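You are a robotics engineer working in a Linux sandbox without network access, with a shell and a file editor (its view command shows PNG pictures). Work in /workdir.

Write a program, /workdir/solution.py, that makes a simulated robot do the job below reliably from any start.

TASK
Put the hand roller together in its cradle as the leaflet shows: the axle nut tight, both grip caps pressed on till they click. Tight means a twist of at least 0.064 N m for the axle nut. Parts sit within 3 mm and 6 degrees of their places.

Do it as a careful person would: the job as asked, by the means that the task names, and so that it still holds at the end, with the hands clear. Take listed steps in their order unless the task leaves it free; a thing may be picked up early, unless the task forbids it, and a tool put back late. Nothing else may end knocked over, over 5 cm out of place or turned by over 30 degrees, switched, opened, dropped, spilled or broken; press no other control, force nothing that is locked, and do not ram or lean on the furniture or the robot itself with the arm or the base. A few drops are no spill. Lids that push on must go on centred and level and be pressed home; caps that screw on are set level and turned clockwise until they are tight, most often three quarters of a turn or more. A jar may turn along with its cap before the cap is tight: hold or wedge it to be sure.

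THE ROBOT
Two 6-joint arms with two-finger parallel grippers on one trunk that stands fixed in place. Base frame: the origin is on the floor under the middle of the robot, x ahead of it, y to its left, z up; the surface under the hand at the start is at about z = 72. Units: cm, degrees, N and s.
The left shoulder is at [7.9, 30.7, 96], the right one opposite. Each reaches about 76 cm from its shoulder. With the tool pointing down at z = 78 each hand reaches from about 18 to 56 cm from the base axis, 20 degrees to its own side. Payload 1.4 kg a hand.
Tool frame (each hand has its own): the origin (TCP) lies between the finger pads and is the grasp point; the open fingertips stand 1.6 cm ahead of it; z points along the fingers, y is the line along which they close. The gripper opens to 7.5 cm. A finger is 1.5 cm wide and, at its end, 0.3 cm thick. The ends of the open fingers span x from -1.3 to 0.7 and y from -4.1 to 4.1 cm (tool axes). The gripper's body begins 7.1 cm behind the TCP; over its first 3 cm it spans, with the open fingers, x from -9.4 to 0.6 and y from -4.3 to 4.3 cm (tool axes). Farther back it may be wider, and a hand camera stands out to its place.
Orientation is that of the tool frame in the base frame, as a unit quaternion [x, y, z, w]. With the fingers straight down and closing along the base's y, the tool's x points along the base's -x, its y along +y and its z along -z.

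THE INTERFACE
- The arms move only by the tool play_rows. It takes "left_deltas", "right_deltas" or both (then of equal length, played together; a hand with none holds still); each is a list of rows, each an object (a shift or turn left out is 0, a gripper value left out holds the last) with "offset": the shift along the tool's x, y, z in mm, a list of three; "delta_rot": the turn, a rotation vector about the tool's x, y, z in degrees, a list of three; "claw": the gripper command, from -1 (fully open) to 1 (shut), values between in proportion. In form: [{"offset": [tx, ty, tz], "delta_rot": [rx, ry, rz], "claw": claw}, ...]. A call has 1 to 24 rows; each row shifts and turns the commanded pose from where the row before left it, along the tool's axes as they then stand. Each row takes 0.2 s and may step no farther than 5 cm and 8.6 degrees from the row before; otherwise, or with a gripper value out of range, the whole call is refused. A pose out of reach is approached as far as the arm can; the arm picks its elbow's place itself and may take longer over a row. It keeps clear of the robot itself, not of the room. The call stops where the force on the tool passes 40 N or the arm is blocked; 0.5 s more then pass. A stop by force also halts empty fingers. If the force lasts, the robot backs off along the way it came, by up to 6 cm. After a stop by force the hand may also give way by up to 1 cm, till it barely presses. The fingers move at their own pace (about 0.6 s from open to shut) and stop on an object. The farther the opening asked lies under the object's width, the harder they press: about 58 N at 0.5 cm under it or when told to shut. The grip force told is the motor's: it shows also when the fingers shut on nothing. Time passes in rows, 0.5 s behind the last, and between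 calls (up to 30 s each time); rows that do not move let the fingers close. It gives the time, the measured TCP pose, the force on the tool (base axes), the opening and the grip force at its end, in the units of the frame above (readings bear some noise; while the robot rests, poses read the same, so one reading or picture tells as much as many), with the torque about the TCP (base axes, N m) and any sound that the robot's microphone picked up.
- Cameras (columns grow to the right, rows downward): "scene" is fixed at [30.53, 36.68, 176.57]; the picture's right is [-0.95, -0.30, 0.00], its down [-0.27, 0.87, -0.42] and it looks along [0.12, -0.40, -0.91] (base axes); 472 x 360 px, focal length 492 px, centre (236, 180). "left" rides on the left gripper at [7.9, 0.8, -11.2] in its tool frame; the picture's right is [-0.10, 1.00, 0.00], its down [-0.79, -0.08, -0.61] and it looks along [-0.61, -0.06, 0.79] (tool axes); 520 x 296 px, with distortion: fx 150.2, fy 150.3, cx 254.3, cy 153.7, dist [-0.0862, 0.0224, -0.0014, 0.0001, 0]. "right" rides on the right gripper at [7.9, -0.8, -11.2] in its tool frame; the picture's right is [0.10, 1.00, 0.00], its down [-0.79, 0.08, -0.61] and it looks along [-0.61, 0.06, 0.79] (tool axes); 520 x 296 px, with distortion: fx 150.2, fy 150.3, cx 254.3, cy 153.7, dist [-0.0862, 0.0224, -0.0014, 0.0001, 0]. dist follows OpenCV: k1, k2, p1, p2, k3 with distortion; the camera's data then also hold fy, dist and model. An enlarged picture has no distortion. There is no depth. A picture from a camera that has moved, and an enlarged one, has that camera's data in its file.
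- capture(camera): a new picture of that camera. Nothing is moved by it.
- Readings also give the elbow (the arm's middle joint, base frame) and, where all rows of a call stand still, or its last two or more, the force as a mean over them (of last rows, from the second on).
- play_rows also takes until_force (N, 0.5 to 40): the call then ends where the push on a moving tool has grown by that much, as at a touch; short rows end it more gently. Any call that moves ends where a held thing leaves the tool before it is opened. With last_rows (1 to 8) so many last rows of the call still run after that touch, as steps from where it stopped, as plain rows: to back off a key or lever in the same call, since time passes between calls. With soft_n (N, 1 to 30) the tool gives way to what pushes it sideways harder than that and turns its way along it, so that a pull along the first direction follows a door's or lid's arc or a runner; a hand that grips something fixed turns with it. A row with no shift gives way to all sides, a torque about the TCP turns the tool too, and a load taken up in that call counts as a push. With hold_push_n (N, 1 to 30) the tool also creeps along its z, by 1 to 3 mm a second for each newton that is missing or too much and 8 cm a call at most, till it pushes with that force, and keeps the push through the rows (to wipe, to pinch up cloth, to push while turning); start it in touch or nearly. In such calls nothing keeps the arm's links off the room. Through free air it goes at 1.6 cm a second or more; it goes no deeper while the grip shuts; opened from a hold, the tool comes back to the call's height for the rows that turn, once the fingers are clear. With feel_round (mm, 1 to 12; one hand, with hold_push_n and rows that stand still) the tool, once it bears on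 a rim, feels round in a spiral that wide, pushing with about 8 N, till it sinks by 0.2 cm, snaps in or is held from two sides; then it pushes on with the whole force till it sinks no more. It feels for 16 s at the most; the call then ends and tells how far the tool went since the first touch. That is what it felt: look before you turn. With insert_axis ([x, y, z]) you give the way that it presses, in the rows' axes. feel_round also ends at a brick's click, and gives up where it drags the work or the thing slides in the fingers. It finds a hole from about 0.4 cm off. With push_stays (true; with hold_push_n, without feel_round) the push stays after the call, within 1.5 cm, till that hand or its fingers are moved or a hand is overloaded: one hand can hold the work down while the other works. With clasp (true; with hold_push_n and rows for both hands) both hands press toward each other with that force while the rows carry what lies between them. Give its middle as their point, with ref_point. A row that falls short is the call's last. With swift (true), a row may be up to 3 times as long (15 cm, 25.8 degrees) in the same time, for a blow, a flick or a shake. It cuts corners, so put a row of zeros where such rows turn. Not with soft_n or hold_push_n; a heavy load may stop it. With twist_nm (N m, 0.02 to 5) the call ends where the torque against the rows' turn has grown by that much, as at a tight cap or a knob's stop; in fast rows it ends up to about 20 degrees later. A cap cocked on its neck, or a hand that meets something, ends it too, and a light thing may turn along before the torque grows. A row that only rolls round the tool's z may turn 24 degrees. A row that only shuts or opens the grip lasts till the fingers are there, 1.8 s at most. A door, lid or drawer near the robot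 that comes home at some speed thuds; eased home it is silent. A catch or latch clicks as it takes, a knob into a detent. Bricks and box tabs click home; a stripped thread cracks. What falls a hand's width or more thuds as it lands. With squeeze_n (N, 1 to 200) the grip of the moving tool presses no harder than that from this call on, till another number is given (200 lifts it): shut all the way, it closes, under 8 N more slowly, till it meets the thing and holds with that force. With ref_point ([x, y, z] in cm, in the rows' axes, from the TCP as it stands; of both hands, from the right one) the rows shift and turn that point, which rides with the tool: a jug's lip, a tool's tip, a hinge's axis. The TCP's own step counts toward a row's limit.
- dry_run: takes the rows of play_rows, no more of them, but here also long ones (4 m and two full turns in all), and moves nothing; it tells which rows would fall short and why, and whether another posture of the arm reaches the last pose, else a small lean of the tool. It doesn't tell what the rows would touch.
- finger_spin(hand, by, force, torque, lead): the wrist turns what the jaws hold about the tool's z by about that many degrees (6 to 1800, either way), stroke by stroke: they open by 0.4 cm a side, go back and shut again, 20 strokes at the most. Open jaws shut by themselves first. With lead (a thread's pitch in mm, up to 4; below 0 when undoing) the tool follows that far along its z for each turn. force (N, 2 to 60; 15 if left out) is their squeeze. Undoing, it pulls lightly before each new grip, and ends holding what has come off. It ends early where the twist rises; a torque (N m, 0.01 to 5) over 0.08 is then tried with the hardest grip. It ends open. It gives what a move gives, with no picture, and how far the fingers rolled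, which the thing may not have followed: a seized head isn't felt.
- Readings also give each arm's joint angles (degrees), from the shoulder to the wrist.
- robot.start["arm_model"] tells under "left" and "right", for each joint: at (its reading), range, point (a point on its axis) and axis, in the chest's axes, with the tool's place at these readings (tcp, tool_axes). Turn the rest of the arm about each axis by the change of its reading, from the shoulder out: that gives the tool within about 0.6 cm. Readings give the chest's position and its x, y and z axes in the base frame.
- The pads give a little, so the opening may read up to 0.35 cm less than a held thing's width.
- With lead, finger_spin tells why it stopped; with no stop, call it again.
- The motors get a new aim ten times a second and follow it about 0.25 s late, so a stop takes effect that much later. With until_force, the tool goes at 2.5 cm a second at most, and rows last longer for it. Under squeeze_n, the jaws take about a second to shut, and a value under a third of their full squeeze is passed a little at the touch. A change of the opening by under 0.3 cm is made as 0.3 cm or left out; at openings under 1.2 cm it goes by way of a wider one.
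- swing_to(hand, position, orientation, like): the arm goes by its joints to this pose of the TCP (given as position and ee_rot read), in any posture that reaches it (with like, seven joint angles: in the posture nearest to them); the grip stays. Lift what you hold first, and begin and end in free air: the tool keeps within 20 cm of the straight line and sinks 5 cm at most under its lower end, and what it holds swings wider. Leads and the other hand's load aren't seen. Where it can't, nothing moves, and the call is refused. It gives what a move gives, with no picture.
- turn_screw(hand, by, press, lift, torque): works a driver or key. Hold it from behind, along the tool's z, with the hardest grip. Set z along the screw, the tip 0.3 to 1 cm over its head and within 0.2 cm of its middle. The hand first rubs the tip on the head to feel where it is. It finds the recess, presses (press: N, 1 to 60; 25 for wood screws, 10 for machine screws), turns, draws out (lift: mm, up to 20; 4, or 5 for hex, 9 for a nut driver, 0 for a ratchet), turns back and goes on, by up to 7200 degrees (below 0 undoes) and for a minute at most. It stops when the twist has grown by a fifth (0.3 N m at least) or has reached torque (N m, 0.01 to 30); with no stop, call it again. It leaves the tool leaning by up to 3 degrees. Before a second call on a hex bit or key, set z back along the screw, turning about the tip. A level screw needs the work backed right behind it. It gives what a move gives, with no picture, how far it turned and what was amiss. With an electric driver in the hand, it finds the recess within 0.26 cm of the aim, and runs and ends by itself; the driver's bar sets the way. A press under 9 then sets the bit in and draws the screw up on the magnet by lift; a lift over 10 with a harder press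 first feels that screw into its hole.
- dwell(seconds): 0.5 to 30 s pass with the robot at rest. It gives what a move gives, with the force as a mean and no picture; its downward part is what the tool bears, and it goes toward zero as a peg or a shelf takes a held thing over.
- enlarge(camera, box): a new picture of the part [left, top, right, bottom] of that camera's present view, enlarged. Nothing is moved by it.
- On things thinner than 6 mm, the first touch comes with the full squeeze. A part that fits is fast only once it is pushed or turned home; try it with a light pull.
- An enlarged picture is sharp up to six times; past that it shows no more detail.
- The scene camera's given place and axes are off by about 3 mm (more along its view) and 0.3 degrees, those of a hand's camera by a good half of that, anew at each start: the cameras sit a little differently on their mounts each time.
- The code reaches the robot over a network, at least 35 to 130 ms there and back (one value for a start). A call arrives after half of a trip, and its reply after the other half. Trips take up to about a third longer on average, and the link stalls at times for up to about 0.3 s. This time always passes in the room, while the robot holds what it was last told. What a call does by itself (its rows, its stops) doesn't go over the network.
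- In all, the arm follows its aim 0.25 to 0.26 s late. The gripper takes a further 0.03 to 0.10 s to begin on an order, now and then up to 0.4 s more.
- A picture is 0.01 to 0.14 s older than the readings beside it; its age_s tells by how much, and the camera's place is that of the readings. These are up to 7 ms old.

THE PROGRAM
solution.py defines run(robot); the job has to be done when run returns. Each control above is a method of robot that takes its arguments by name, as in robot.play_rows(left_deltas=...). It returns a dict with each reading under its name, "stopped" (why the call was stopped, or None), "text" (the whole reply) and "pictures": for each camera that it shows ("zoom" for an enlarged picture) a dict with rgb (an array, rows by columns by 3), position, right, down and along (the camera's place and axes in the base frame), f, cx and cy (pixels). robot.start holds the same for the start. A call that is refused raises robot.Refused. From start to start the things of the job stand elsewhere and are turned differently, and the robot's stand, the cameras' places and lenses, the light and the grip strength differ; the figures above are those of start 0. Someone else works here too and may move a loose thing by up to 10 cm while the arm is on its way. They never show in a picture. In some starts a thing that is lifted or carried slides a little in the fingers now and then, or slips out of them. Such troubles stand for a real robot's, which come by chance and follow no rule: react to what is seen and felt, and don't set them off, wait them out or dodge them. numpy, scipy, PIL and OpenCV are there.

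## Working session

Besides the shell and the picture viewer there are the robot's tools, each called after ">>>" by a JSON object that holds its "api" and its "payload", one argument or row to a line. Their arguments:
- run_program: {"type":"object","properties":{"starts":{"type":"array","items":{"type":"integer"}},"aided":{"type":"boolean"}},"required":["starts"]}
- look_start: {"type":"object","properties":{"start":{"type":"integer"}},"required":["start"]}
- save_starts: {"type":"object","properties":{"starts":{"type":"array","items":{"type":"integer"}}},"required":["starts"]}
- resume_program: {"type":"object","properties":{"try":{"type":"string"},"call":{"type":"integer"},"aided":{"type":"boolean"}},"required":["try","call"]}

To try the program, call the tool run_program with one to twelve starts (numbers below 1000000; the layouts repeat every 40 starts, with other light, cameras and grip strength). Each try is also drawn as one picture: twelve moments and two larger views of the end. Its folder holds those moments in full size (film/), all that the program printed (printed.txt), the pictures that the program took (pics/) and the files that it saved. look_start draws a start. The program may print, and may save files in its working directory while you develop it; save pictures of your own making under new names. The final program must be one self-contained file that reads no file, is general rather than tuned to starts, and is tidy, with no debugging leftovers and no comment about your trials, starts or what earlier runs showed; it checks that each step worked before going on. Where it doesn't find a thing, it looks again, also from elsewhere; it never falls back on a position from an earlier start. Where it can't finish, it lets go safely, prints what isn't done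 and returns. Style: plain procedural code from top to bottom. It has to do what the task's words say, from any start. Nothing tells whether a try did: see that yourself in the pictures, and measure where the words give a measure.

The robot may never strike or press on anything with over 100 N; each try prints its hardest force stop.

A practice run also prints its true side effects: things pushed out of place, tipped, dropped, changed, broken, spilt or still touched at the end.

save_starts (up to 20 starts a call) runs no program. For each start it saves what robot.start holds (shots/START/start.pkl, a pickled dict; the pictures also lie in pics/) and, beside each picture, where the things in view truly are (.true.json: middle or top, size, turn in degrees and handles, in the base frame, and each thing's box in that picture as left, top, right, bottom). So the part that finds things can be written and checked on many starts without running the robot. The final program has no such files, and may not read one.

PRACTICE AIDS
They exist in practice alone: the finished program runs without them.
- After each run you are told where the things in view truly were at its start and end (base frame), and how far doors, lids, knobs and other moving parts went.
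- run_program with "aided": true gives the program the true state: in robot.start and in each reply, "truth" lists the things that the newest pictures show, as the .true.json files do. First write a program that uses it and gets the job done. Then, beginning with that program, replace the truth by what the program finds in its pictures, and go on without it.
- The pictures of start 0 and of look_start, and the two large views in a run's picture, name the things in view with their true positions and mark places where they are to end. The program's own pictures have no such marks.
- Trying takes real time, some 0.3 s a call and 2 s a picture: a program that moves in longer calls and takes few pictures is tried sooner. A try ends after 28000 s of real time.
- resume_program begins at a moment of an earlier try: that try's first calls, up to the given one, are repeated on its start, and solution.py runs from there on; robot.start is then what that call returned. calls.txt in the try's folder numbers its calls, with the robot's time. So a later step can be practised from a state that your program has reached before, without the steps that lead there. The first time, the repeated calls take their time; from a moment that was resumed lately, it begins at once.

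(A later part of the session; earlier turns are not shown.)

```bash
cd /workdir; cat src/c_grid.py src/d_shapes.py
```

```text
# ---------------------------------------------------------------- pictures

def project(view, points):
    d = (np.asarray(points, float) - view["T"][:3, 3]) @ view["T"][:3, :3]
    return view["centre"] + view["f"] * d[..., :2] / np.maximum(d[..., 2:], 0.5)


def depth_of(view, points):
    return (np.asarray(points, float) - view["T"][:3, 3]) @ view["T"][:3, 2]


def rays(view, pixels):
    flat = (np.asarray(pixels, float) - view["centre"]) / view["f"]
    return np.concatenate([flat, np.ones(flat.shape[:-1] + (1,))], -1) @ view["T"][:3, :3].T


def on_plane(view, pixels, z):
    d, eye = rays(view, pixels), view["T"][:3, 3]
    return eye + d * (z - eye[2]) / np.minimum(d[..., 2:], -1e-3)


def in_picture(view, points, margin=4):
    uv = project(view, points)
    size = np.array(view["rgb"].shape[1::-1])
    return (depth_of(view, points) > 2) & np.all((uv > margin) & (uv < size - 1 - margin), -1)


def pixel_motion(view, points):
    """How the pixels of points move as the points do: n x 2 x 3."""
    d = (points - view["T"][:3, 3]) @ view["T"][:3, :3]
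    J = np.zeros((len(points), 2, 3))
    J[:, 0, 0] = J[:, 1, 1] = 1
    J[:, :, 2] = -d[:, :2] / d[:, 2:]
    return (J * (view["f"] / d[:, 2])[:, None, None]) @ view["T"][:3, :3].T


def sample(image, pixels):
    shape = pixels.shape[:-1]
    where = np.clip(pixels, -9999, 9999).reshape(-1, shape[-1], 2).astype(np.float32)
    return cv2.remap(image, where, None, cv2.INTER_LINEAR).reshape(shape + image.shape[2:])


def make_view(picture, T):
    image = picture["rgb"].astype(np.float32)
    red, green, blue = cv2.split(cv2.GaussianBlur(image, (0, 0), 1.2) + 4)
    teal = ((green - red) / (green + red) > 0.07) & (blue > red)
    inner = cv2.erode(teal.astype(np.uint8), np.ones((7, 7), np.uint8), borderValue=0).astype(np.float32)
    light = np.log(image @ np.float32([0.45, 0.3, 0.25]) + 10)
    blur = max(1.0, picture["f"] / 400)
    ridge = cv2.GaussianBlur(light, (0, 0), 0.9 * blur) - cv2.GaussianBlur(light, (0, 0), 2.4 * blur)
    return dict(rgb=picture["rgb"], T=T, f=picture["f"], centre=np.array([picture["cx"], picture["cy"]]) - 0.5,
                teal=teal, inner=inner, ridge=np.clip(ridge, -0.05, 0.05) * inner)


def snap(hand, zoom, aim=None):
    """An enlarged picture round a point (else round the fingertips), posed by the arm's model."""
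    arm = arms[hand]
    T = tool(hand) @ arm["mount"]
    aim = carry(tool(hand), [0.5, 0, 3.0]) if aim is None else aim
    half = arm["size"] / (2 * zoom)
    middle = np.clip(project(dict(T=T, f=arm["lens"][0], centre=arm["lens"][1]), aim), half, arm["size"] - half)
    box = [int(round(b)) for b in (*(middle - half), *(middle + half))]
    picture = take_in(world["robot"].enlarge(camera=hand, box=box))["pictures"]["zoom"]
    return dict(make_view(picture, tool(hand) @ arm["mount"]), hand=hand, tool=tool(hand), width=arm["width"])


# ---------------------------------------------------------------- the camera's pose from the mat's grid

GRID_X = 15.5 - 2 * np.arange(16) + np.array([-4, 1, 1, 0, 0, 0, 0, -4, 0, 0, 0, -4, 0, 0, 0, 0]) / 100
GRID_Y = 38.0 - 2 * np.arange(39) + np.array([-4, 0, 1, 4, 5, -3, -1, 1, 4, -1, 1, 2, 4, -3, -1, 1, -1, -1, 0, 2, 4, -2,
                                              -3, 1, -2, -1, 1, 3, -4, -2, 0, 2, -3, -1, 1, 3, -4, -1, 1]) / 100
GRID_MIDDLES = np.array([(x, y - 1, 0) for x in GRID_X for y in GRID_Y[:-1]]
                        + [(x - 1, y, 0) for x in GRID_X[:-1] for y in GRID_Y])
GRID_WAYS = np.array([(0, 1.0, 0)] * (16 * 38) + [(1.0, 0, 0)] * (15 * 39))


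def grid_search(view, span):
    """Rough camera pose, but for whole grid cells: the turn that lines the grid up, then height and phase."""
    rows, columns = np.nonzero(view["inner"])
    if len(rows) < 1500:
        return None
    weight, d = view["ridge"][rows, columns], rays(view, np.c_[columns, rows])
    keep = np.nonzero((weight > np.percentile(weight, 80)) & (unit(d)[:, 2] < -0.3))[0]
    if len(keep) < 300:
        return None
    keep = keep[::max(1, len(keep) // 6000)]
    weight, d = weight[keep], d[keep]
    steps, yaws = (np.radians(np.arange(-limit, limit + 0.01, 0.4)) for limit in (span, 2 * span))
    sharpness = np.zeros((2, len(yaws), len(steps)))
    for i, yaw in enumerate(yaws):
        turned = d @ rot(UP * yaw).T
        for axis in (0, 1):
            for j, tilt in enumerate(steps):
                bins = np.arctan2(turned[:, axis], -turned @ rot(np.eye(3)[axis] * tilt)[2]) * view["f"] / 1.5
                counts = np.bincount((bins - bins.min()).astype(int), weight)
                sharpness[axis, i, j] = np.sum((counts - gaussian_filter1d(counts, 3)) ** 2)
    i = np.argmax(sharpness.max(2).sum(0))
    R = rot([*steps[sharpness[:, i].argmax(1)], 0]) @ rot(UP * yaws[i])
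    T, d = twisted(view["T"], np.r_[0, 0, 0, rotvec(R)], view["tool"][:3, 3]), d @ R.T
    options = []
    for rise in np.arange(-2, 2.01, 0.08):
        hits = T[:2, 3] - d[:, :2] * (T[2, 3] + rise) / d[:, 2:] - [1.5, 0]
        folds = [gaussian_filter1d(np.bincount((h % 2 * 20).astype(int) % 40, weight, 40), 1, mode="wrap") for h in hits.T]
        options.append((sum(f.max() for f in folds), [1 - ((f.argmax() + 0.5) / 20 + 1) % 2 for f in folds] + [rise]))
    return shifted(T, max(options)[1])


def grid_marks(view, reach):
    """Where the grid's lines lie near where they are expected."""
    shown = in_picture(view, GRID_MIDDLES)
    points, ways = GRID_MIDDLES[shown], GRID_WAYS[shown]
    if len(points) < 8:
        return None
    J = pixel_motion(view, points)
    along = np.einsum("nij,nj->ni", J, ways)
    normals = unit(along[:, ::-1] * [-1, 1])
    spacing = 2 * np.abs(np.einsum("ni,nij,nj->n", normals, J, np.cross(ways, UP)))
    offsets = np.arange(-np.ceil(reach) - 1, np.ceil(reach) + 1.01, 0.5)
    track = project(view, points[:, None] + np.linspace(-0.85, 0.85, 25)[:, None] * ways[:, None])
    band = (track[:, None] + offsets[:, None, None] * normals[:, None, None]).reshape(len(points), -1, 2)
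    profile, cover = (sample(view[k], band).reshape(len(points), len(offsets), -1).mean(2) for k in ("ridge", "inner"))
    profile[np.abs(offsets) > np.maximum(0.4 * spacing, 1.6)[:, None]] = -1
    n, k = np.arange(len(points)), np.clip(profile.argmax(1), 1, len(offsets) - 2)
    a, b, c = profile[n, k - 1], profile[n, k], profile[n, k + 1]
    good = (b >= np.maximum(a, c)) & (np.minimum(a, c) > -1) & (b > 0.002) & (cover[n, k] > 0.6) & (spacing > 6)
    found = project(view, points) + normals * (offsets[k] + 0.25 * (a - c) / np.minimum(a - 2 * b + c, -1e-9))[:, None]
    weight = np.clip(b / 0.012, 0, 1) ** 2 * np.clip(np.linalg.norm(along, axis=1) / 15, 0, 1)
    expected = np.sum((cover[:, len(offsets) // 2] > 0.6) & (spacing > 6))
    return points[good], normals[good], found[good], weight[good], expected


def grid_fit(view, T, spread):
    """Camera pose that lays the grid on its picture and the covariance of that, or None."""
    pivot, start, scale = view["tool"][:3, 3], T, max(1.0, view["f"] / 300)
    prior = np.linalg.inv(spread)
    for reach in (7, 4, 2, 1.5):
        marks = grid_marks(dict(view, T=T), reach * scale)
        if marks is None or len(marks[0]) < 12:
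            return None
        points, normals, found, weight, expected = marks
        for k in range(4):
            posed = dict(view, T=T)
            miss = np.sum((found - project(posed, points)) * normals, 1) / scale
            g = np.einsum("ni,nij->nj", normals, pixel_motion(posed, points)) / scale
            A = -np.c_[g, np.cross(points - pivot, g)]
            w = weight / 0.35 ** 2 / (1 + (miss / max(reach / (2 + k), 0.4)) ** 2) ** 2
            H = A.T @ (A * w[:, None])
            T = twisted(T, np.linalg.solve(H + prior, A.T @ (w * miss) - prior @ twist_between(start, T, pivot)), pivot)
    hits = np.sum(np.abs(miss) < 0.6)
    if hits < max(12, 0.5 * expected):
        return None
    return T, np.linalg.inv(H + prior / 100)


def learn_from(view, fit):
    hand, pivot = view["hand"], view["tool"][:3, 3]
    noise = fit[1] + np.diag([0.005] * 3 + [0.0002] * 3) ** 2
    update_model(hand, model_terms(hand, arms[hand]["read"]), twist_between(view["T"], fit[0], pivot), noise)
    view.update(tool=tool(hand), T=tool(hand) @ arms[hand]["mount"], fixed=True)


def grid_fix(view):
    """The camera's pose by the grid, in the cell that the arm's model makes likeliest, or None."""
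    A, pivot = model_terms(view["hand"], arms[view["hand"]]["read"]), view["tool"][:3, 3]
    spread = 4 * A @ arms[view["hand"]]["cov"] @ A.T + np.diag([0.1] * 3 + [0.004] * 3) ** 2
    fit = grid_fit(view, view["T"], spread)
    if fit is None:
        rough = grid_search(view, 3)
        fit = None if rough is None else grid_fit(view, rough, spread)
    if fit is None:
        return None
    cells = np.array([(x, y, 0, 0, 0, 0) for x in (0, -2, 2) for y in (0, -2, 2)])
    errors = twist_between(view["T"], fit[0], pivot) + cells
    k = np.argmin(np.sum(errors @ np.linalg.inv(spread) * errors, 1))
    if np.abs(errors[k, :3]).max() > 1.1:
        return None
    return grid_fit(view, shifted(fit[0], cells[k, :3]), spread) if k else fit


def look(hand, zoom=1.8, aim=None):
    """A picture whose camera pose is fixed by the grid where that can be seen."""
    for zoom in (zoom, 1.25):
        view = dict(snap(hand, zoom, aim), fixed=False)
        fit = grid_fix(view)
        if fit is not None:
            dbg_look(view, fit)
            learn_from(view, fit)
            break
        dbg_unfixed(view)
        take_in(world["robot"].dwell(seconds=0.5))
    return view


def mat_middle(view, T):
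    """Where the mat's middle lies, to whole grid cells, going by its outline."""
    height, width = view["teal"].shape
    pixels = np.mgrid[2:width:4, 2:height:4].reshape(2, -1).T
    pixels = pixels[unit(rays(dict(view, T=T), pixels))[:, 2] < -0.25]
    beyond = view["T"][:3, 3] + 30 * unit(rays(view, pixels))
    pixels = pixels[~hidden_by(hand_solids(view["width"])[:5], view["tool"], beyond, view["T"][:3, 3], 0.4)]
    points = on_plane(dict(view, T=T), pixels, 0)[:, :2]
    vote = np.where(view["teal"][pixels[:, 1], pixels[:, 0]], 1.0, -0.4)
    seen = points[vote > 0]
    guess = 2 * np.round(np.median(seen, 0) / 2)
    inside = [np.abs(points[:, k] - guess[k] - np.arange(-40, 41, 2)[:, None]) < MAT_HALF[k] for k in (0, 1)]
    score = (inside[0] * vote) @ inside[1].T
    return guess + 2 * np.array(np.unravel_index(score.argmax(), score.shape)) - 40


# ---------------------------------------------------------------- shapes
# A shape has convex solids (their planes), edges (points and tangents), round
# posts (x, y, radius, bottom, top) and a skin of points for keeping clear of it.

def planes_of(points):
    return np.unique(np.round(ConvexHull(np.array(points, float)).equations, 5), axis=0)


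def ring(radius, z, x=0.0, y=0.0, first=0, last=360, n=24):
    angles = np.radians(np.linspace(first, last, n + 1))
    return np.c_[x + radius * np.cos(angles), y + radius * np.sin(angles), np.full(n + 1, z)]


def brick(x, y, z):
    return np.array([(a, b, c) for a in x for b in y for c in z], float)


def drum(radius, bottom, top, x=0.0, y=0.0):
    return np.r_[ring(radius, bottom, x, y), ring(radius, top, x, y)]


def along_lines(lines, spacing):
    points, tangents = [], []
    for corners in lines:
        corners = np.array(corners, float)
        run = np.r_[0, np.cumsum(np.linalg.norm(np.diff(corners, axis=0), axis=1))]
        n = int(np.ceil(run[-1] / spacing)) + 4
        at = [np.stack([np.interp((np.arange(n) + 0.5) * run[-1] / n + d, run, c) for c in corners.T], 1) for d in (-0.03, 0, 0.03)]
        points.append(at[1])
        tangents.append(unit(at[2] - at[0]))
    return np.concatenate(points), np.concatenate(tangents)


def skin_of(corners, spacing=0.45):
    hull, points = ConvexHull(corners), []
    for a, b, c in corners[hull.simplices]:
        n = int(np.ceil(2 * max(np.linalg.norm(b - a), np.linalg.norm(c - a), np.linalg.norm(c - b)) / spacing))
        i, j = np.triu_indices(n + 1)
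        points.append(a + np.outer(i / n, b - a) + np.outer(1 - j / n, c - a))
    points = np.concatenate(points)
    return points[np.unique(np.round(points / spacing), axis=0, return_index=True)[1]]


def make_shape(solids, lines, posts=(), spacing=0.16):
    solids = [np.array(s, float) for s in solids] + [drum(r, z0, z1, x, y) for x, y, r, z0, z1 in posts]
    corners = np.concatenate(solids)
    return dict(solids=[planes_of(s) for s in solids], edges=along_lines(lines, spacing), posts=posts, corners=corners, pieces=solids,
                skin=np.concatenate([skin_of(s) for s in solids]), middle=(corners.min(0) + corners.max(0)) / 2, round=False)


def turned_shape(sections, rims, solids=(), spacing=0.16):
    return dict(make_shape(solids, [ring(r, z, n=72) for r, z in rims], [(0, 0, *s) for s in sections], spacing), round=True)


def grip_shape():
    def outline(z):
        arcs = [ring(0.7, z, x, y, a, a + 90, 6) for x, y, a in ((4.5, 0.6, 0), (-4.5, 0.6, 90), (-4.5, -0.6, 180), (4.5, -0.6, 270))]
        return np.concatenate(arcs + [arcs[0][:1]])
    holes = [ring(0.3, z, x) for x in (-3.4, 3.4) for z in (0, 2.2)]
    return make_shape([np.r_[outline(0), outline(2.2)]], [outline(0), outline(2.2)] + holes, spacing=0.25)


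def strip_shape(head, handle, holes=(), posts=(), tips=()):
    """A cranked steel strip along x with its head at x = 0; head and handle are the heights of its underside."""
    lines, solids = [ring(r, z, x) for x, r, z in tips], []
    for dz in (0, PLATE):
        side = np.array([(0.63, 0.9, head + dz), (2.9, 0.9, head + dz), (5.0, 0.9, handle + dz), (15.6, 0.9, handle + dz)])
        lines += [side, side * [1, -1, 1], ring(1.1, head + dz, 0, 0, 55, 305), ring(0.9, handle + dz, 15.6, 0, -90, 90)]
        lines += [[p, p * [1, -1, 1]] for p in side[1:3]]
        lines += [ring(r, (handle if x else head) + dz, x) for x, r in holes]
    solids += [drum(1.1, head, head + PLATE), brick((0, 2.9), (-0.9, 0.9), (head, head + PLATE)),
               np.r_[brick([2.9], (-0.9, 0.9), (head, head + PLATE)), brick([5.0], (-0.9, 0.9), (handle, handle + PLATE))],
               np.r_[brick([5.0], (-0.9, 0.9), (handle, handle + PLATE)), drum(0.9, handle, handle + PLATE, 15.6)]]
    return make_shape(solids, lines, posts, spacing=0.25)


def fixtures_shape():
    """The cradle and the three rests that stand on the mat."""
    blocks = [((3.85, 7.15), (-10.25, -0.4), (0, 3.45)), ((4.0, 7.0), (-11.3, -10.55), (0, 3.7)),
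              ((3.55, 7.45), (4.7, 7.95), (0, 0.27)), ((-10.3, -7.7), (5.3, 6.1), (0, 4.0)),
              ((-10.3, -7.7), (0.0, 0.8), (0, 0.8)), ((-10.3, -7.7), (-8.4, -7.6), (0, 0.8))]
    return make_shape([brick(*b) for b in blocks], [brick(x, y, z[1:])[[0, 1, 3, 2, 0]] for x, y, z in blocks])


PLATE, CRANK, PIN_AT = 0.3, 3.1, (7.8, 14.6)
AXLE_TOP, PIN_TOP = 10.2, 6.8
SHAPES = dict(
    bush=turned_shape([(1.5, 0, 0.7), (0.8, 0.7, 1.35)], [(1.5, 0), (1.5, 0.7), (0.8, 0.7), (0.7, 1.5), (0.345, 0), (0.345, 1.5)],
                      [drum(0.7, 1.35, 1.5)]),
    core=turned_shape([(1.25, 0, 7)], [(r, z) for r in (1.25, 0.85) for z in (0, 7)]),
    sleeve=turned_shape([(1.88, 0, 7)], [(r, z) for r in (1.87, 1.38) for z in (0, 7)], spacing=0.2),
    nut=turned_shape([(1.1, 0, 1)], [(r, z) for r in (1.08, 0.31) for z in (0, 1)], spacing=0.12),
    cap=turned_shape([(0.7, 0, 1.0)], [(0.7, 0), (0.7, 1.0), (0.25, 0)], [drum(0.4, 1.0, 1.2)], spacing=0.1),
    grip=grip_shape(),
    arm=strip_shape(CRANK, 0, holes=[(0, 0.35)] + [(x, 0.3) for x in PIN_AT]),
    frame=strip_shape(0, CRANK, tips=[(0, 0.2, AXLE_TOP)] + [(x, 0.13, PIN_TOP) for x in PIN_AT],
                      posts=[(0, 0, 0.3, *z) for z in ((PLATE, 8.8), (8.8, AXLE_TOP - 0.15))]
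                      + [(x, 0, 0.25, *z) for x in PIN_AT for z in ((3.4, 5.9), (5.9, PIN_TOP - 0.3))]),
    fixtures=fixtures_shape())


def resting(kind, R):
    """The pose, turned so, of a part that rests on the mat with its middle over the origin."""
    shape = SHAPES[kind]
    return pose(-R @ shape["middle"] * [1, 1, 0] - (shape["corners"] @ R[2]).min() * UP, R)


def stances(kind, *turns):
    return [resting(kind, turn(axis, degrees)) for axis, degrees in turns]


STANCES = dict(
    bush=stances("bush", ("x", 0), ("x", 180), ("x", 135)), core=stances("core", ("x", 0), ("x", 90)),
    sleeve=stances("sleeve", ("x", 0), ("x", 90)), nut=stances("nut", ("x", 0), ("x", 90)),
    cap=stances("cap", ("x", 0), ("x", 180), ("x", 90)), grip=stances("grip", ("x", 0), ("x", 90)),
    arm=stances("arm", ("x", 0), ("x", 90), ("x", -90)) + [resting("arm", turn("y", 10.2) @ turn("x", 180))])

FINGER = [np.r_[brick((-0.65, 0.55), (0, 0.17), [1.6]), brick([0.55], (0, 0.72), [-1.2]), brick([-3.85], (0, 0.5), [-1.2])],
          np.r_[brick([0.55], (0, 0.72), [-1.2]), brick([-3.85], (0, 0.5), [-1.2]), brick([-9.4], (0, 1.2), [-4.4]),
                brick((-9.4, 0.55), (0, 2.35), (-5.3, -7.1))]]
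PALM = [brick((-9.4, 0.6), (-5, 5), (-10, -6.3)), brick((-7.6, -1.2), (-3.2, 3.2), (-21, -10)),
        brick((-1.2, 7), (-1.4, 1.4), (-13.5, -11.3)), brick((6, 10.5), (-2.8, 2.8), (-14.5, -9.6))]
FINGER_PLANES, PALM_PLANES = [planes_of(s) for s in FINGER], [planes_of(s) for s in PALM]
PALM_POINTS = np.concatenate(PALM + [skin_of(s, 3.5) for s in PALM])


def hand_points(width):
    finger = np.concatenate(FINGER) + [0, width / 2, 0]
    return np.concatenate([finger, finger * [1, -1, 1], PALM_POINTS])


def hand_solids(width):
    finger = [p - np.outer(p[:, 1], [0, 0, 0, width / 2]) for p in FINGER_PLANES]
    return finger + [p * [1, -1, 1, 1] for p in finger] + PALM_PLANES


def distance_to(solids, points):
    """Roughly how far points lie outside the solids."""
    return np.min([(points @ p[:, :3].T + p[:, 3]).max(-1) for p in solids], 0)


def hidden_by(solids, T, points, eye, grow):
    """Which points the solids, standing at T and grown a little, hide from the eye."""
    points, eye = carry(inverse(T), points), carry(inverse(T), eye)
    hidden = np.zeros(len(points), bool)
    for planes in solids:
        a = points @ planes[:, :3].T + planes[:, 3] - grow
        slope = planes[:, :3] @ eye + planes[:, 3] - grow - a
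        t = -a / np.where(np.abs(slope) < 1e-9, 1e-9, slope)
        hidden |= np.maximum(np.where(slope < 0, t, -9).max(1), 0) < np.minimum(np.where(slope >= 0, t, 9).min(1), 1)
    return hidden


def unhidden(view, points, others):
    eye = view["T"][:3, 3]
    seen = in_picture(view, points) & ~hidden_by(hand_solids(view["width"])[:5], view["tool"], points, eye, 0.07)
    for kind, T in others:
        if seen.any():
            seen[seen] = ~hidden_by(SHAPES[kind]["solids"], T, points[seen], eye, 0.03)
    return seen


def own_edges(shape, eye):
    """The edges and outlines of a shape that face an eye given in its own frame."""
    points, tangents = [shape["edges"][0]], [shape["edges"][1]]
    for x, y, radius, bottom, top in shape["posts"]:
        towards = eye[:2] - [x, y]
        half = np.arccos(min(radius / max(np.linalg.norm(towards), 1e-6), 1))
        z = np.linspace(bottom + 0.08, top - 0.08, int(min((top - bottom) / 0.12, 24)) + 2)
        for angle in np.arctan2(towards[1], towards[0]) + np.array([-half, half]):
            points.append(np.c_[0 * z + x + radius * np.cos(angle), 0 * z + y + radius * np.sin(angle), z])
            tangents.append(np.tile(UP, (len(z), 1)))
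    points, tangents = np.concatenate(points), np.concatenate(tangents)
    facing_eye = ~hidden_by(shape["solids"], np.eye(4), points, eye, -0.02)
    return points[facing_eye], tangents[facing_eye]


# ---------------------------------------------------------------- fitting shapes to pictures

def light_of(view):
    """The picture in units of light, in which a blurred edge stays in its place."""
    if "light" not in view:
        view["light"] = cv2.GaussianBlur((view["rgb"].astype(np.float32) / 255) ** 2.2, (0, 0), 0.7)
    return view["light"]


def shown_edges(view, shape, T, others):
    """Edge points in the shape's frame that the view shows, with their normals in the picture."""
    points, tangents = own_edges(shape, carry(inverse(T), view["T"][:3, 3]))
    seen = unhidden(view, carry(T, points), others) if "width" in view else in_picture(view, carry(T, points))
    points, tangents = points[seen], tangents[seen]
    along = np.einsum("nij,nj->ni", pixel_motion(view, carry(T, points)), tangents @ T[:3, :3].T)
    return points, unit(along[:, ::-1] * [-1, 1])


def edge_profiles(view, pixels, normals, reach):
    """The step in light and the contrast across each point, every half pixel."""
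    offsets = np.arange(-np.ceil(reach) - 1.5, np.ceil(reach) + 1.6, 0.5)
    across = pixels[:, None] + offsets[:, None] * normals[:, None]
    sideways = normals[:, None, ::-1] * [-1, 1]
    light = sum(sample(light_of(view), across + s * sideways) for s in (-1.5, 0, 1.5)) / 3
    return offsets[2:-2], *[np.linalg.norm(c[:, 4:] - c[:, :-4], axis=2) for c in (light, np.log(light ** 0.45 + 0.1))]


def edge_marks(view, shape, T, others, reach):
    points, normals = shown_edges(view, shape, T, others)
    if len(points) < 5:
        return None
    pixels = project(view, carry(T, points))
    offsets, step, contrast = edge_profiles(view, pixels, normals, reach)
    a, b, c, contrast = step[:, :-2], step[:, 1:-1], step[:, 2:], contrast[:, 1:-1]
    liking = np.where((b >= a) & (b > c), np.sqrt(np.minimum(contrast, 0.6)) * np.exp(-(offsets[1:-1] / reach) ** 2), 0)
    n, k = np.arange(len(points)), liking.argmax(1)
    a, b, c = a[n, k], b[n, k], c[n, k]
    shift = offsets[1:-1][k] + 0.25 * (a - c) / np.minimum(a - 2 * b + c, -1e-9)
    weight = np.clip((contrast[n, k] - 0.06) / 0.2, 0, 1) * (liking[n, k] > 0)
    return points, normals, pixels + normals * np.clip(shift, -50, 50)[:, None], weight


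def fit_shape(views, shape, T, spread, others=(), reach=0.2, expected=None):
    """Pose that lays a shape's edges on the pictures, the share of edges found, and the covariance.

    spread is the covariance of a twist about the shape's middle, round the expected pose."""
    expected = T if expected is None else expected
    prior, share, H = np.linalg.inv(spread), 0.0, np.zeros((6, 6))
    for stage in (1.0, 0.55, 0.3, 0.0):
        sets = []
        for view in views:
            pixels_per_cm = view["f"] / max(depth_of(view, carry(T, shape["middle"])), 5)
            window = max(stage * reach * pixels_per_cm, 1.8)
            marks = edge_marks(view, shape, T, others, window)
            sets += [] if marks is None else [(view, window, *marks)]
        if not sets:
            break
        for k in range(3):
            pivot, H, b, hits = carry(T, shape["middle"]), np.zeros((6, 6)), np.zeros(6), []
            for view, window, points, normals, found, weight in sets:
                placed = carry(T, points)
                miss = np.sum((found - project(view, placed)) * normals, 1)
                g = np.einsum("ni,nij->nj", normals, pixel_motion(view, placed))
                A = np.c_[g, np.cross(placed - pivot, g)]
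                w = weight / (1 + (miss / max(window / (1.5 + k), 1.0)) ** 2) ** 2 / 0.5 ** 2 * min(1, 30 / len(points))
                H, b = H + A.T @ (A * w[:, None]), b + A.T @ (w * miss)
                hits.append((weight > 0.15) & (np.abs(miss) < 1.2))
            T = twisted(T, np.linalg.solve(H + prior, b - prior @ twist_between(expected, T, pivot)), pivot)
            share = np.concatenate(hits).mean()
    return T, share, np.linalg.inv(H + prior)


def spread_of(shift, degrees, axes=np.eye(3)):
    """Covariance of a twist with these deviations along and about the given axes."""
    R = np.kron(np.eye(2), axes)
    return R @ np.diag(np.r_[np.ones(3) * shift, np.ones(3) * np.radians(degrees)] ** 2) @ R.T


def calibrate_mount(hand):
    """Finds where the camera truly sits on the hand from the outline of the half-open fingers."""
    view = snap(hand, 3.2, carry(tool(hand), [0, 0, 0.5]))
    y = view.pop("width") / 2 + 0.04
    lines = [[(-2.55, y, -0.24), (-0.6, y, 1.46), (0.45, y, 1.46)], [(0.6, y, 1.46), (0.6, y + 0.17, 1.46)],
             [(0.6, y + 0.17, 1.41), (0.6, y + 0.66, -1.04)]]
    tips = dict(solids=[], posts=(), middle=np.zeros(3),
                edges=along_lines([np.array(line) * [1, side, 1] for line in lines for side in (1, -1)], 0.12))
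    T, share, _ = fit_shape([view], tips, view["tool"], spread_of(0.15, 0.001), reach=0.3)
    if share > 0.6:
        arms[hand]["mount"] = inverse(T) @ view["T"]
    return share > 0.6
```

```bash
cd /workdir; cat src/e_move.py src/f_plan.py
```

```text
# ---------------------------------------------------------------- keeping clear of things

BODY_MIDDLE, BODY_HALF = np.array([0.0, 0.0, 82.2]), np.array([16.9, 43.7, 4.6])
LEAFLET = np.array([-1.0, 0.0, 0.35, 18.5])
ABOVE_LOOSE_THINGS = 8.5


def obstacles(*but):
    return np.concatenate([carry(t["T"], SHAPES[t["kind"]]["skin"]) for name, t in things.items() if name not in but])


def above_ground(points):
    return np.minimum(points[:, 2] - TABLE, np.maximum(points[:, 2], (np.abs(points[:, :2]) - MAT_HALF).max(1))).min()


def free_space(points):
    """How far a set of points stays from the table, the mat, the robot's body and the leaflet."""
    body = (np.abs(points + world["origin"] - BODY_MIDDLE) - BODY_HALF).max(-1)
    return min(above_ground(points), body.min(), (points @ LEAFLET[:3]).min() + LEAFLET[3])


def gap_to(solids, T, points, middle, half):
    local = carry(inverse(T), points)
    local = local[(np.abs(local - middle) < half + 3).all(1)]
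    return distance_to(solids, local).min() if len(local) else 3.0


def part_gap(kind, T, points):
    shape = SHAPES[kind]
    return gap_to(shape["solids"], T, points, shape["middle"], np.ptp(shape["corners"], axis=0) / 2)


def hand_gap(T, width, points):
    return min(free_space(carry(T, hand_points(width))),
               gap_to(hand_solids(width), T, points, [0, 0, -9.5], np.array([10, 6, 11.5])))


def body_points(hand):
    """The hand and its load, in the tool's frame."""
    arm = arms[hand]
    load = [carry(arm["hold"], SHAPES[things[arm["held"]]["kind"]]["corners"])] if arm["held"] else []
    return np.concatenate([hand_points(arm["width"])] + load)


def clearance(hand, T, points):
    arm = arms[hand]
    gap = min(hand_gap(T, arm["width"], points), free_space(carry(T, body_points(hand))))
    return min(gap, part_gap(things[arm["held"]]["kind"], T @ arm["hold"], points)) if arm["held"] else gap


# ---------------------------------------------------------------- ways through free air

def raised(hand, T, height):
    """The nearest pose in reach at which hand and load are above a height."""
    rise = max(height - carry(T, body_points(hand))[:, 2].min(), 0)
    return within_limits(hand, joints_for(hand, shifted(T, rise * UP))[0])


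def detours(hand, start, goal):
    if np.linalg.norm((goal - start)[:2, 3]) < 9:
        yield []
    for height in ABOVE_LOOSE_THINGS + np.array([0.5, 2.5, 4.5, 7, 10, 14]):
        ends = [raised(hand, T, height) for T in (start, goal)]
        yield ends
        yield [ends[0], raised(hand, within_limits(hand, np.mean([joints_for(hand, T)[0] for T in ends], 0)), height + 2), ends[1]]
    yield []
    for _ in range(150):
        ends = [shifted(T, world["dice"].uniform([-4, -5, 0], [8, 5, 14])) for T in (start, goal)]
        yield [within_limits(hand, joints_for(hand, T)[0] + world["dice"].normal(0, 0.1, 6)) for T in ends]


def route(hand, goal):
    """A way to a pose that keeps clear of everything known, as readings."""
    points, start, goal = obstacles(arms[hand]["held"]), arms[hand]["read"], read_of(hand, goal)
    ends = [(T, clearance(hand, true_of(hand, T), points) - 0.25) for T in (start, goal)]

    def is_clear(T):
        margin = min([1.5] + [gap + 0.15 * np.linalg.norm((T - end)[:3, 3]) for end, gap in ends])
        return clearance(hand, true_of(hand, T), points) > margin

    for via in detours(hand, start, goal):
        stops, path = [start, *via, goal], []
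        for A, B in zip(stops, stops[1:]):
            leg = sweep(hand, A, B)
            if not all(map(is_clear, leg)):
                break
            path += leg + leg[-1:]
        else:
            return path
    raise Trouble("no free way for the %s hand" % hand)


def travel(hand, goal):
    for other in HANDS:
        if other != hand:
            park(other)
    arms[hand]["parked"] = False
    follow(hand, route(hand, goal))


def follow(hand, path):
    reply = play(hand, path)
    if reply["stopped"] or np.linalg.norm((arms[hand]["read"] - path[-1])[:3, 3]) > 3:
        raise Trouble("the %s hand did not get there (%s)" % (hand, reply["stopped"]))


def park(hand):
    if not arms[hand]["parked"]:
        side = 1 if hand == "left" else -1
        follow(hand, route(hand, pose(np.array([29, 41 * side, 97]) - world["origin"], facing(15 * side))))
        arms[hand]["parked"] = True


# ---------------------------------------------------------------- short, exact moves

def glide(hand, goal, step=0.8, **options):
    """Straight to a pose."""
    return play(hand, line(arms[hand]["read"], read_of(hand, goal), step, 4), **options)


def misses(hand, goal, points):
    """How far points of the tool lie from their places, sideways and in height."""
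    miss = carry(goal, points) - carry(tool(hand), points)
    return np.linalg.norm(miss[:, :2], axis=1).max(), np.abs(miss[:, 2]).max()


def nudge(hand, goal, points, gain=0.6, down=0.0):
    """Takes back most of what the soft joints left of the way to a pose, and sinks a little."""
    now = tool(hand)
    pivot = carry(now, points).mean(0)
    return glide(hand, shifted(twisted(now, gain * twist_between(now, goal, pivot), pivot), -down * UP))


def settle(hand, goal, points=np.zeros((1, 3)), sideways=0.06, height=0.1, tries=14):
    for _ in range(tries):
        if np.all(np.array(misses(hand, goal, points)) < (sideways, height)):
            return True
        nudge(hand, goal, points)
    return False


def rise(hand, by):
    goal = shifted(tool(hand), by * UP)
    goal = true_of(hand, within_limits(hand, joints_for(hand, read_of(hand, goal))[0])) if room_left(hand, read_of(hand, goal)) < 0 else goal
    for _ in range(3):
        glide(hand, goal)
        if goal[2, 3] - tool(hand)[2, 3] < 0.5:
            break


def open_to(hand, width):
    play(hand, [arms[hand]["read"]] * 3, claw=1 - 2 * min(width, 7.5) / 7.5, squeeze_n=200)


def shut(hand, squeeze):
    play(hand, [arms[hand]["read"]] * 6, claw=1, squeeze_n=squeeze)
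# ---------------------------------------------------------------- grasps
# A grasp is a pose of the tool in the part's frame.  Each kind of part has its
# grasps, their widths and likings, and the turns that leave the part unchanged.

FINGER_ROOM = 1.3


def about(point, R):
    return pose(point - R @ point, R)


def round_grasps(kind, width, low, high, reversible):
    """Pinches across a cylinder, at every pitch, that take in its near end."""
    poses, likings, long = [], [], high - low > 3
    for pitch in np.arange(-180, 180, 7.5):
        R = facing(0, pitch)
        sense = 1 if R[2, 2] < 1e-6 else -1
        pad = np.array([0.4 * np.sin(np.radians(pitch)) * abs(R[2, 2]) * sense, 0, 0.8 if long else 1.25])
        ahead = -(sense * (np.array([(-0.65, 0, 1.6), (0.55, 0, 1.6)]) - pad) @ R[2]).min()
        depth = (2.0 if long else high - low - 0.22) - ahead
        level = high - depth if sense > 0 else low + depth
        if abs(R[2, 2]) < 0.5 and not long:
            level = (low + high) / 2
        poses.append(pose(level * UP - R @ pad, R))
        likings.append(-0.02 * min(abs(pitch), 180 - abs(pitch)))
    turns = [pose(R=turn("z", a)) for a in range(0, 360, 10)]
    turns += [T @ about(SHAPES[kind]["middle"], turn("x", 180)) for T in turns if reversible]
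    return dict(poses=np.array(poses), widths=np.full(len(poses), width), likings=np.array(likings), turns=np.array(turns))


def bar_grasps(width, places, turns, shallower=0.0):
    """Pinches across a bar; one that leans about the bar's edge holds by friction alone and is the last choice."""
    poses, likings = [], []
    for place, edge, liking in places:
        for azimuth in (0, 180):
            for pitch in np.arange(-30, 53, 7.5):
                for lean in (0, -8, 8, -13, 13, -18, 18, -23, 23):
                    R = rot(unit(edge) * np.radians(lean)) @ facing(azimuth, pitch)
                    poses.append(pose(place + shallower * (lean != 0) * UP - R @ [-0.1, 0, 0.9], R))
                    likings.append(liking - 0.02 * abs(pitch) - (3 + 0.3 * abs(lean)) * (lean != 0))
    return dict(poses=np.array(poses), widths=np.full(len(poses), width), likings=np.array(likings), turns=np.array(turns))


RAMP = (2.1, 0, -CRANK)
GRASPS = dict(
    bush=round_grasps("bush", 3.0, 0, 0.7, False), core=round_grasps("core", 2.5, 0, 7, True),
    sleeve=round_grasps("sleeve", 3.8, 0, 7, True), nut=round_grasps("nut", 2.2, 0, 1, True),
    cap=round_grasps("cap", 1.4, 0, 1, False),
    grip=bar_grasps(2.6, [((x, 0, 1.35), (1, 0, 0), -0.3 * abs(x)) for x in (0, -1.5, 1.5, -3, 3)],
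                    [about(SHAPES["grip"]["middle"], R) for R in [np.eye(3)] + [turn(axis, 180) for axis in "xyz"]], 0.6),
    arm=bar_grasps(1.8, [((4.2, 0, 1.3), RAMP, 0), ((3.8, 0, 1.95), RAMP, -0.3), ((3.3, 0, 2.7), RAMP, -1)], [np.eye(4)]))


# ---------------------------------------------------------------- planning a carry
# Worths are at most zero: they count the want of room in the arm and dislike of the grasp.

AMPLE_ROOM, RELAY_COST = 3.5, 3.0
HAND_HULL = hand_points(0)[ConvexHull(hand_points(0)).vertices]


def rate_grasp(hand, kind, k, places, lift):
    """The worth of a grasp at each of these poses of the part; minus infinity where it cannot be."""
    poses = places @ GRASPS[kind]["poses"][k]
    room = np.minimum(room_at(hand, poses), room_at(hand, pose(lift * UP) @ poses))
    floor = np.minimum((places[..., 2, :3] @ SHAPES[kind]["corners"].T).min(-1) + places[..., 2, 3], 0)
    for normal, limit in ((UP, floor), (LEAFLET[:3], -LEAFLET[3])):
        local = normal @ poses[..., :3, :3]
        lowest = (local @ HAND_HULL.T).min(-1) - np.abs(local[..., 1]) * (GRASPS[kind]["widths"][k] + FINGER_ROOM) / 2
        room[lowest + poses[..., :3, 3] @ normal < limit + 0.14] = 0
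    return np.where(room > 0, np.minimum(room - AMPLE_ROOM, 0), -np.inf)


def usable(hand, T, width, lift, points):
    """Whether the tool can come straight down to a pose."""
    heights = np.arange(0, lift + 0.01, lift / 4)
    return (all(hand_gap(shifted(T, z * UP), width, points) > 0.12 + 0.1 * min(z, 3) for z in heights)
            and all(room_left(hand, read_of(hand, shifted(T, z * UP))) > 0.15 for z in (0, lift)))


def best_usable(hand, poses, worths, width, lift, points):
    """The pose with the most room for both the arm and the hand, and its worth."""
    found = [(-np.inf, -np.inf, 0)]
    for k in np.argsort(-worths)[:24]:
        if np.isfinite(worths[k]) and usable(hand, poses[k], width, lift, points):
            q = joints_for(hand, poses[k])[0]
            gap = min(gap_to(hand_solids(width), poses[k], points, [0, 0, -9.5], np.array([10, 6, 11.5])), 1)
            found.append((worths[k] + 2 * gap - 0.4 * np.abs(q[4:]).sum(), worths[k] + gap - 1, k))
    _, worth, k = max(found)
    return poses[k], worth


def plan_carry(name, ends, lift, bonus=0.0):
    """The best way to take a part to one of these poses with a single grasp."""
    kind, points, options = things[name]["kind"], obstacles(name), []
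    grasps = GRASPS[kind]
    starts = things[name]["T"] @ grasps["turns"]
    for hand in HANDS:
        for k, liking in enumerate(grasps["likings"]):
            picks = 0.5 * rate_grasp(hand, kind, k, starts, 3.0)
            if np.isfinite(picks.max()):
                places = rate_grasp(hand, kind, k, ends, lift) + bonus
                options.append((picks.max() + places.max() + liking, hand, k, picks, places))
    best = dict(worth=-np.inf)
    for hope, hand, k, picks, places in sorted(options, key=lambda option: -option[0])[:80]:
        if hope <= best["worth"] + 0.3:
            break
        width, grasp = grasps["widths"][k], grasps["poses"][k]
        place, place_worth = best_usable(hand, ends @ grasp, places, width + 0.8, lift, points)
        pick, pick_worth = best_usable(hand, starts @ grasp, picks, width + FINGER_ROOM, 3.0, points)
        worth = pick_worth + place_worth + grasps["likings"][k]
        if worth > best["worth"]:
            best = dict(hand=hand, worth=worth, width=width, grasp=grasp, start=pick @ inverse(grasp), end=place @ inverse(grasp))
    return best


def last_grasps(name, ends, lift):
    """The worths of the best grasps with which a part can be put in one of these poses."""
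    kind, points, worths = things[name]["kind"], obstacles(name), {}
    grasps = GRASPS[kind]
    rated = [(rate_grasp(hand, kind, k, ends, lift) + liking, hand, k) for hand in HANDS for k, liking in enumerate(grasps["likings"])]
    for places, hand, k in sorted(rated, key=lambda entry: -entry[0].max()):
        if places.max() <= max([-np.inf, *worths.values()]) - 4:
            break
        worths[hand, k] = best_usable(hand, ends @ grasps["poses"][k], places, grasps["widths"][k] + 0.8, lift, points)[1]
    return worths


def tilt_between(kind, A, B):
    """By how much a part has to be tipped over to get from one pose to another."""
    return min(angle_between(up, B[2, :3]) for up in (A @ GRASPS[kind]["turns"])[:, 2, :3])


def depots(name, stances, leans):
    """Free poses on the mat for putting a part down, each with the leans at which it may be let go there."""
    kind, points, found = things[name]["kind"], obstacles(name), []
    spots = np.array([(x, y, 0.0) for x in (-12, -8, -4, 0) for y in range(-30, 31, 5)])
    free = np.minimum([np.linalg.norm((points - spot)[:, :2], axis=1).min() for spot in spots], 6 if SHAPES[kind]["round"] else 9)
    liking = free - 0.1 * np.linalg.norm(spots + world["origin"] - [42, 0, MAT_HEIGHT], axis=1)
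    for _ in range(5):
        spot = spots[liking.argmax()]
        liking[np.linalg.norm(spots - spot, axis=1) < 7] = -np.inf
        for stance in stances:
            ways = np.array([resting(kind, turn("x", lean) @ stance[:3, :3]) for lean in leans])
            for yaw in range(0, 360, 30 if SHAPES[kind]["round"] else 15):
                poses = pose(spot, turn("z", yaw)) @ ways
                on_mat = np.all(np.abs(carry(poses[0], SHAPES[kind]["corners"])[:, :2]) < MAT_HALF)
                found += [poses] if on_mat and part_gap(kind, poses[0], points) > 1.8 else []
    if not found:
        raise Trouble("there is no room to put the %s down" % name)
    return np.array(found)[:, :, None] @ GRASPS[kind]["turns"]


def plan_relay(name, end, at_end):
    """The first carry of the best way to a pose on which the part is put down, or tipped over, between grasps."""
    kind = things[name]["kind"]
    likings, tipping = GRASPS[kind]["likings"], tilt_between(kind, things[name]["T"], end) > 45
    leans = np.array([0, 15, -15, 30, -30][:1 if not tipping else 3 if kind in ("core", "sleeve") else 5])
    places = depots(name, [T for T in STANCES[kind] if tipping or tilt_between(kind, T, end) < 45], leans)
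    pairs = [(hand, k) for hand in HANDS for k in range(len(likings)) if (hand, k) in at_end or tipping and likings[k] > -3]
    at_depot = np.array([rate_grasp(hand, kind, k, places, 3.0).max(-1) for hand, k in pairs])
    holding, costs = np.array([at_end.get(pair, -np.inf) for pair in pairs]), RELAY_COST + np.abs(leans) / 8
    for _ in range(3):
        onward = (0.5 * at_depot[:, :, 0] + holding[:, None]).max(0)[:, None] - costs
        holding = np.maximum(holding, (at_depot + onward).max((1, 2)) + likings[[k for _, k in pairs]])
    return plan_carry(name, places.reshape(-1, 4, 4), 3.0, np.repeat(onward.ravel(), places.shape[2]))


def plan_way(name, end, lift):
    """The next carry on a part's way to a pose, and whether it is the last."""
    ends = end @ GRASPS[things[name]["kind"]]["turns"]
    direct, relay = plan_carry(name, ends, lift), dict(worth=-np.inf)
    at_end = last_grasps(name, ends, lift) if direct["worth"] < -RELAY_COST - 1 else {}
    if at_end and direct["worth"] < max(at_end.values()) - RELAY_COST - 1:
        relay = plan_relay(name, end, at_end)
    if max(direct["worth"], relay["worth"]) == -np.inf:
        raise Trouble("the %s cannot be brought to its place" % name)
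    return (relay, False) if relay["worth"] > direct["worth"] + 1 else (direct, True)
```

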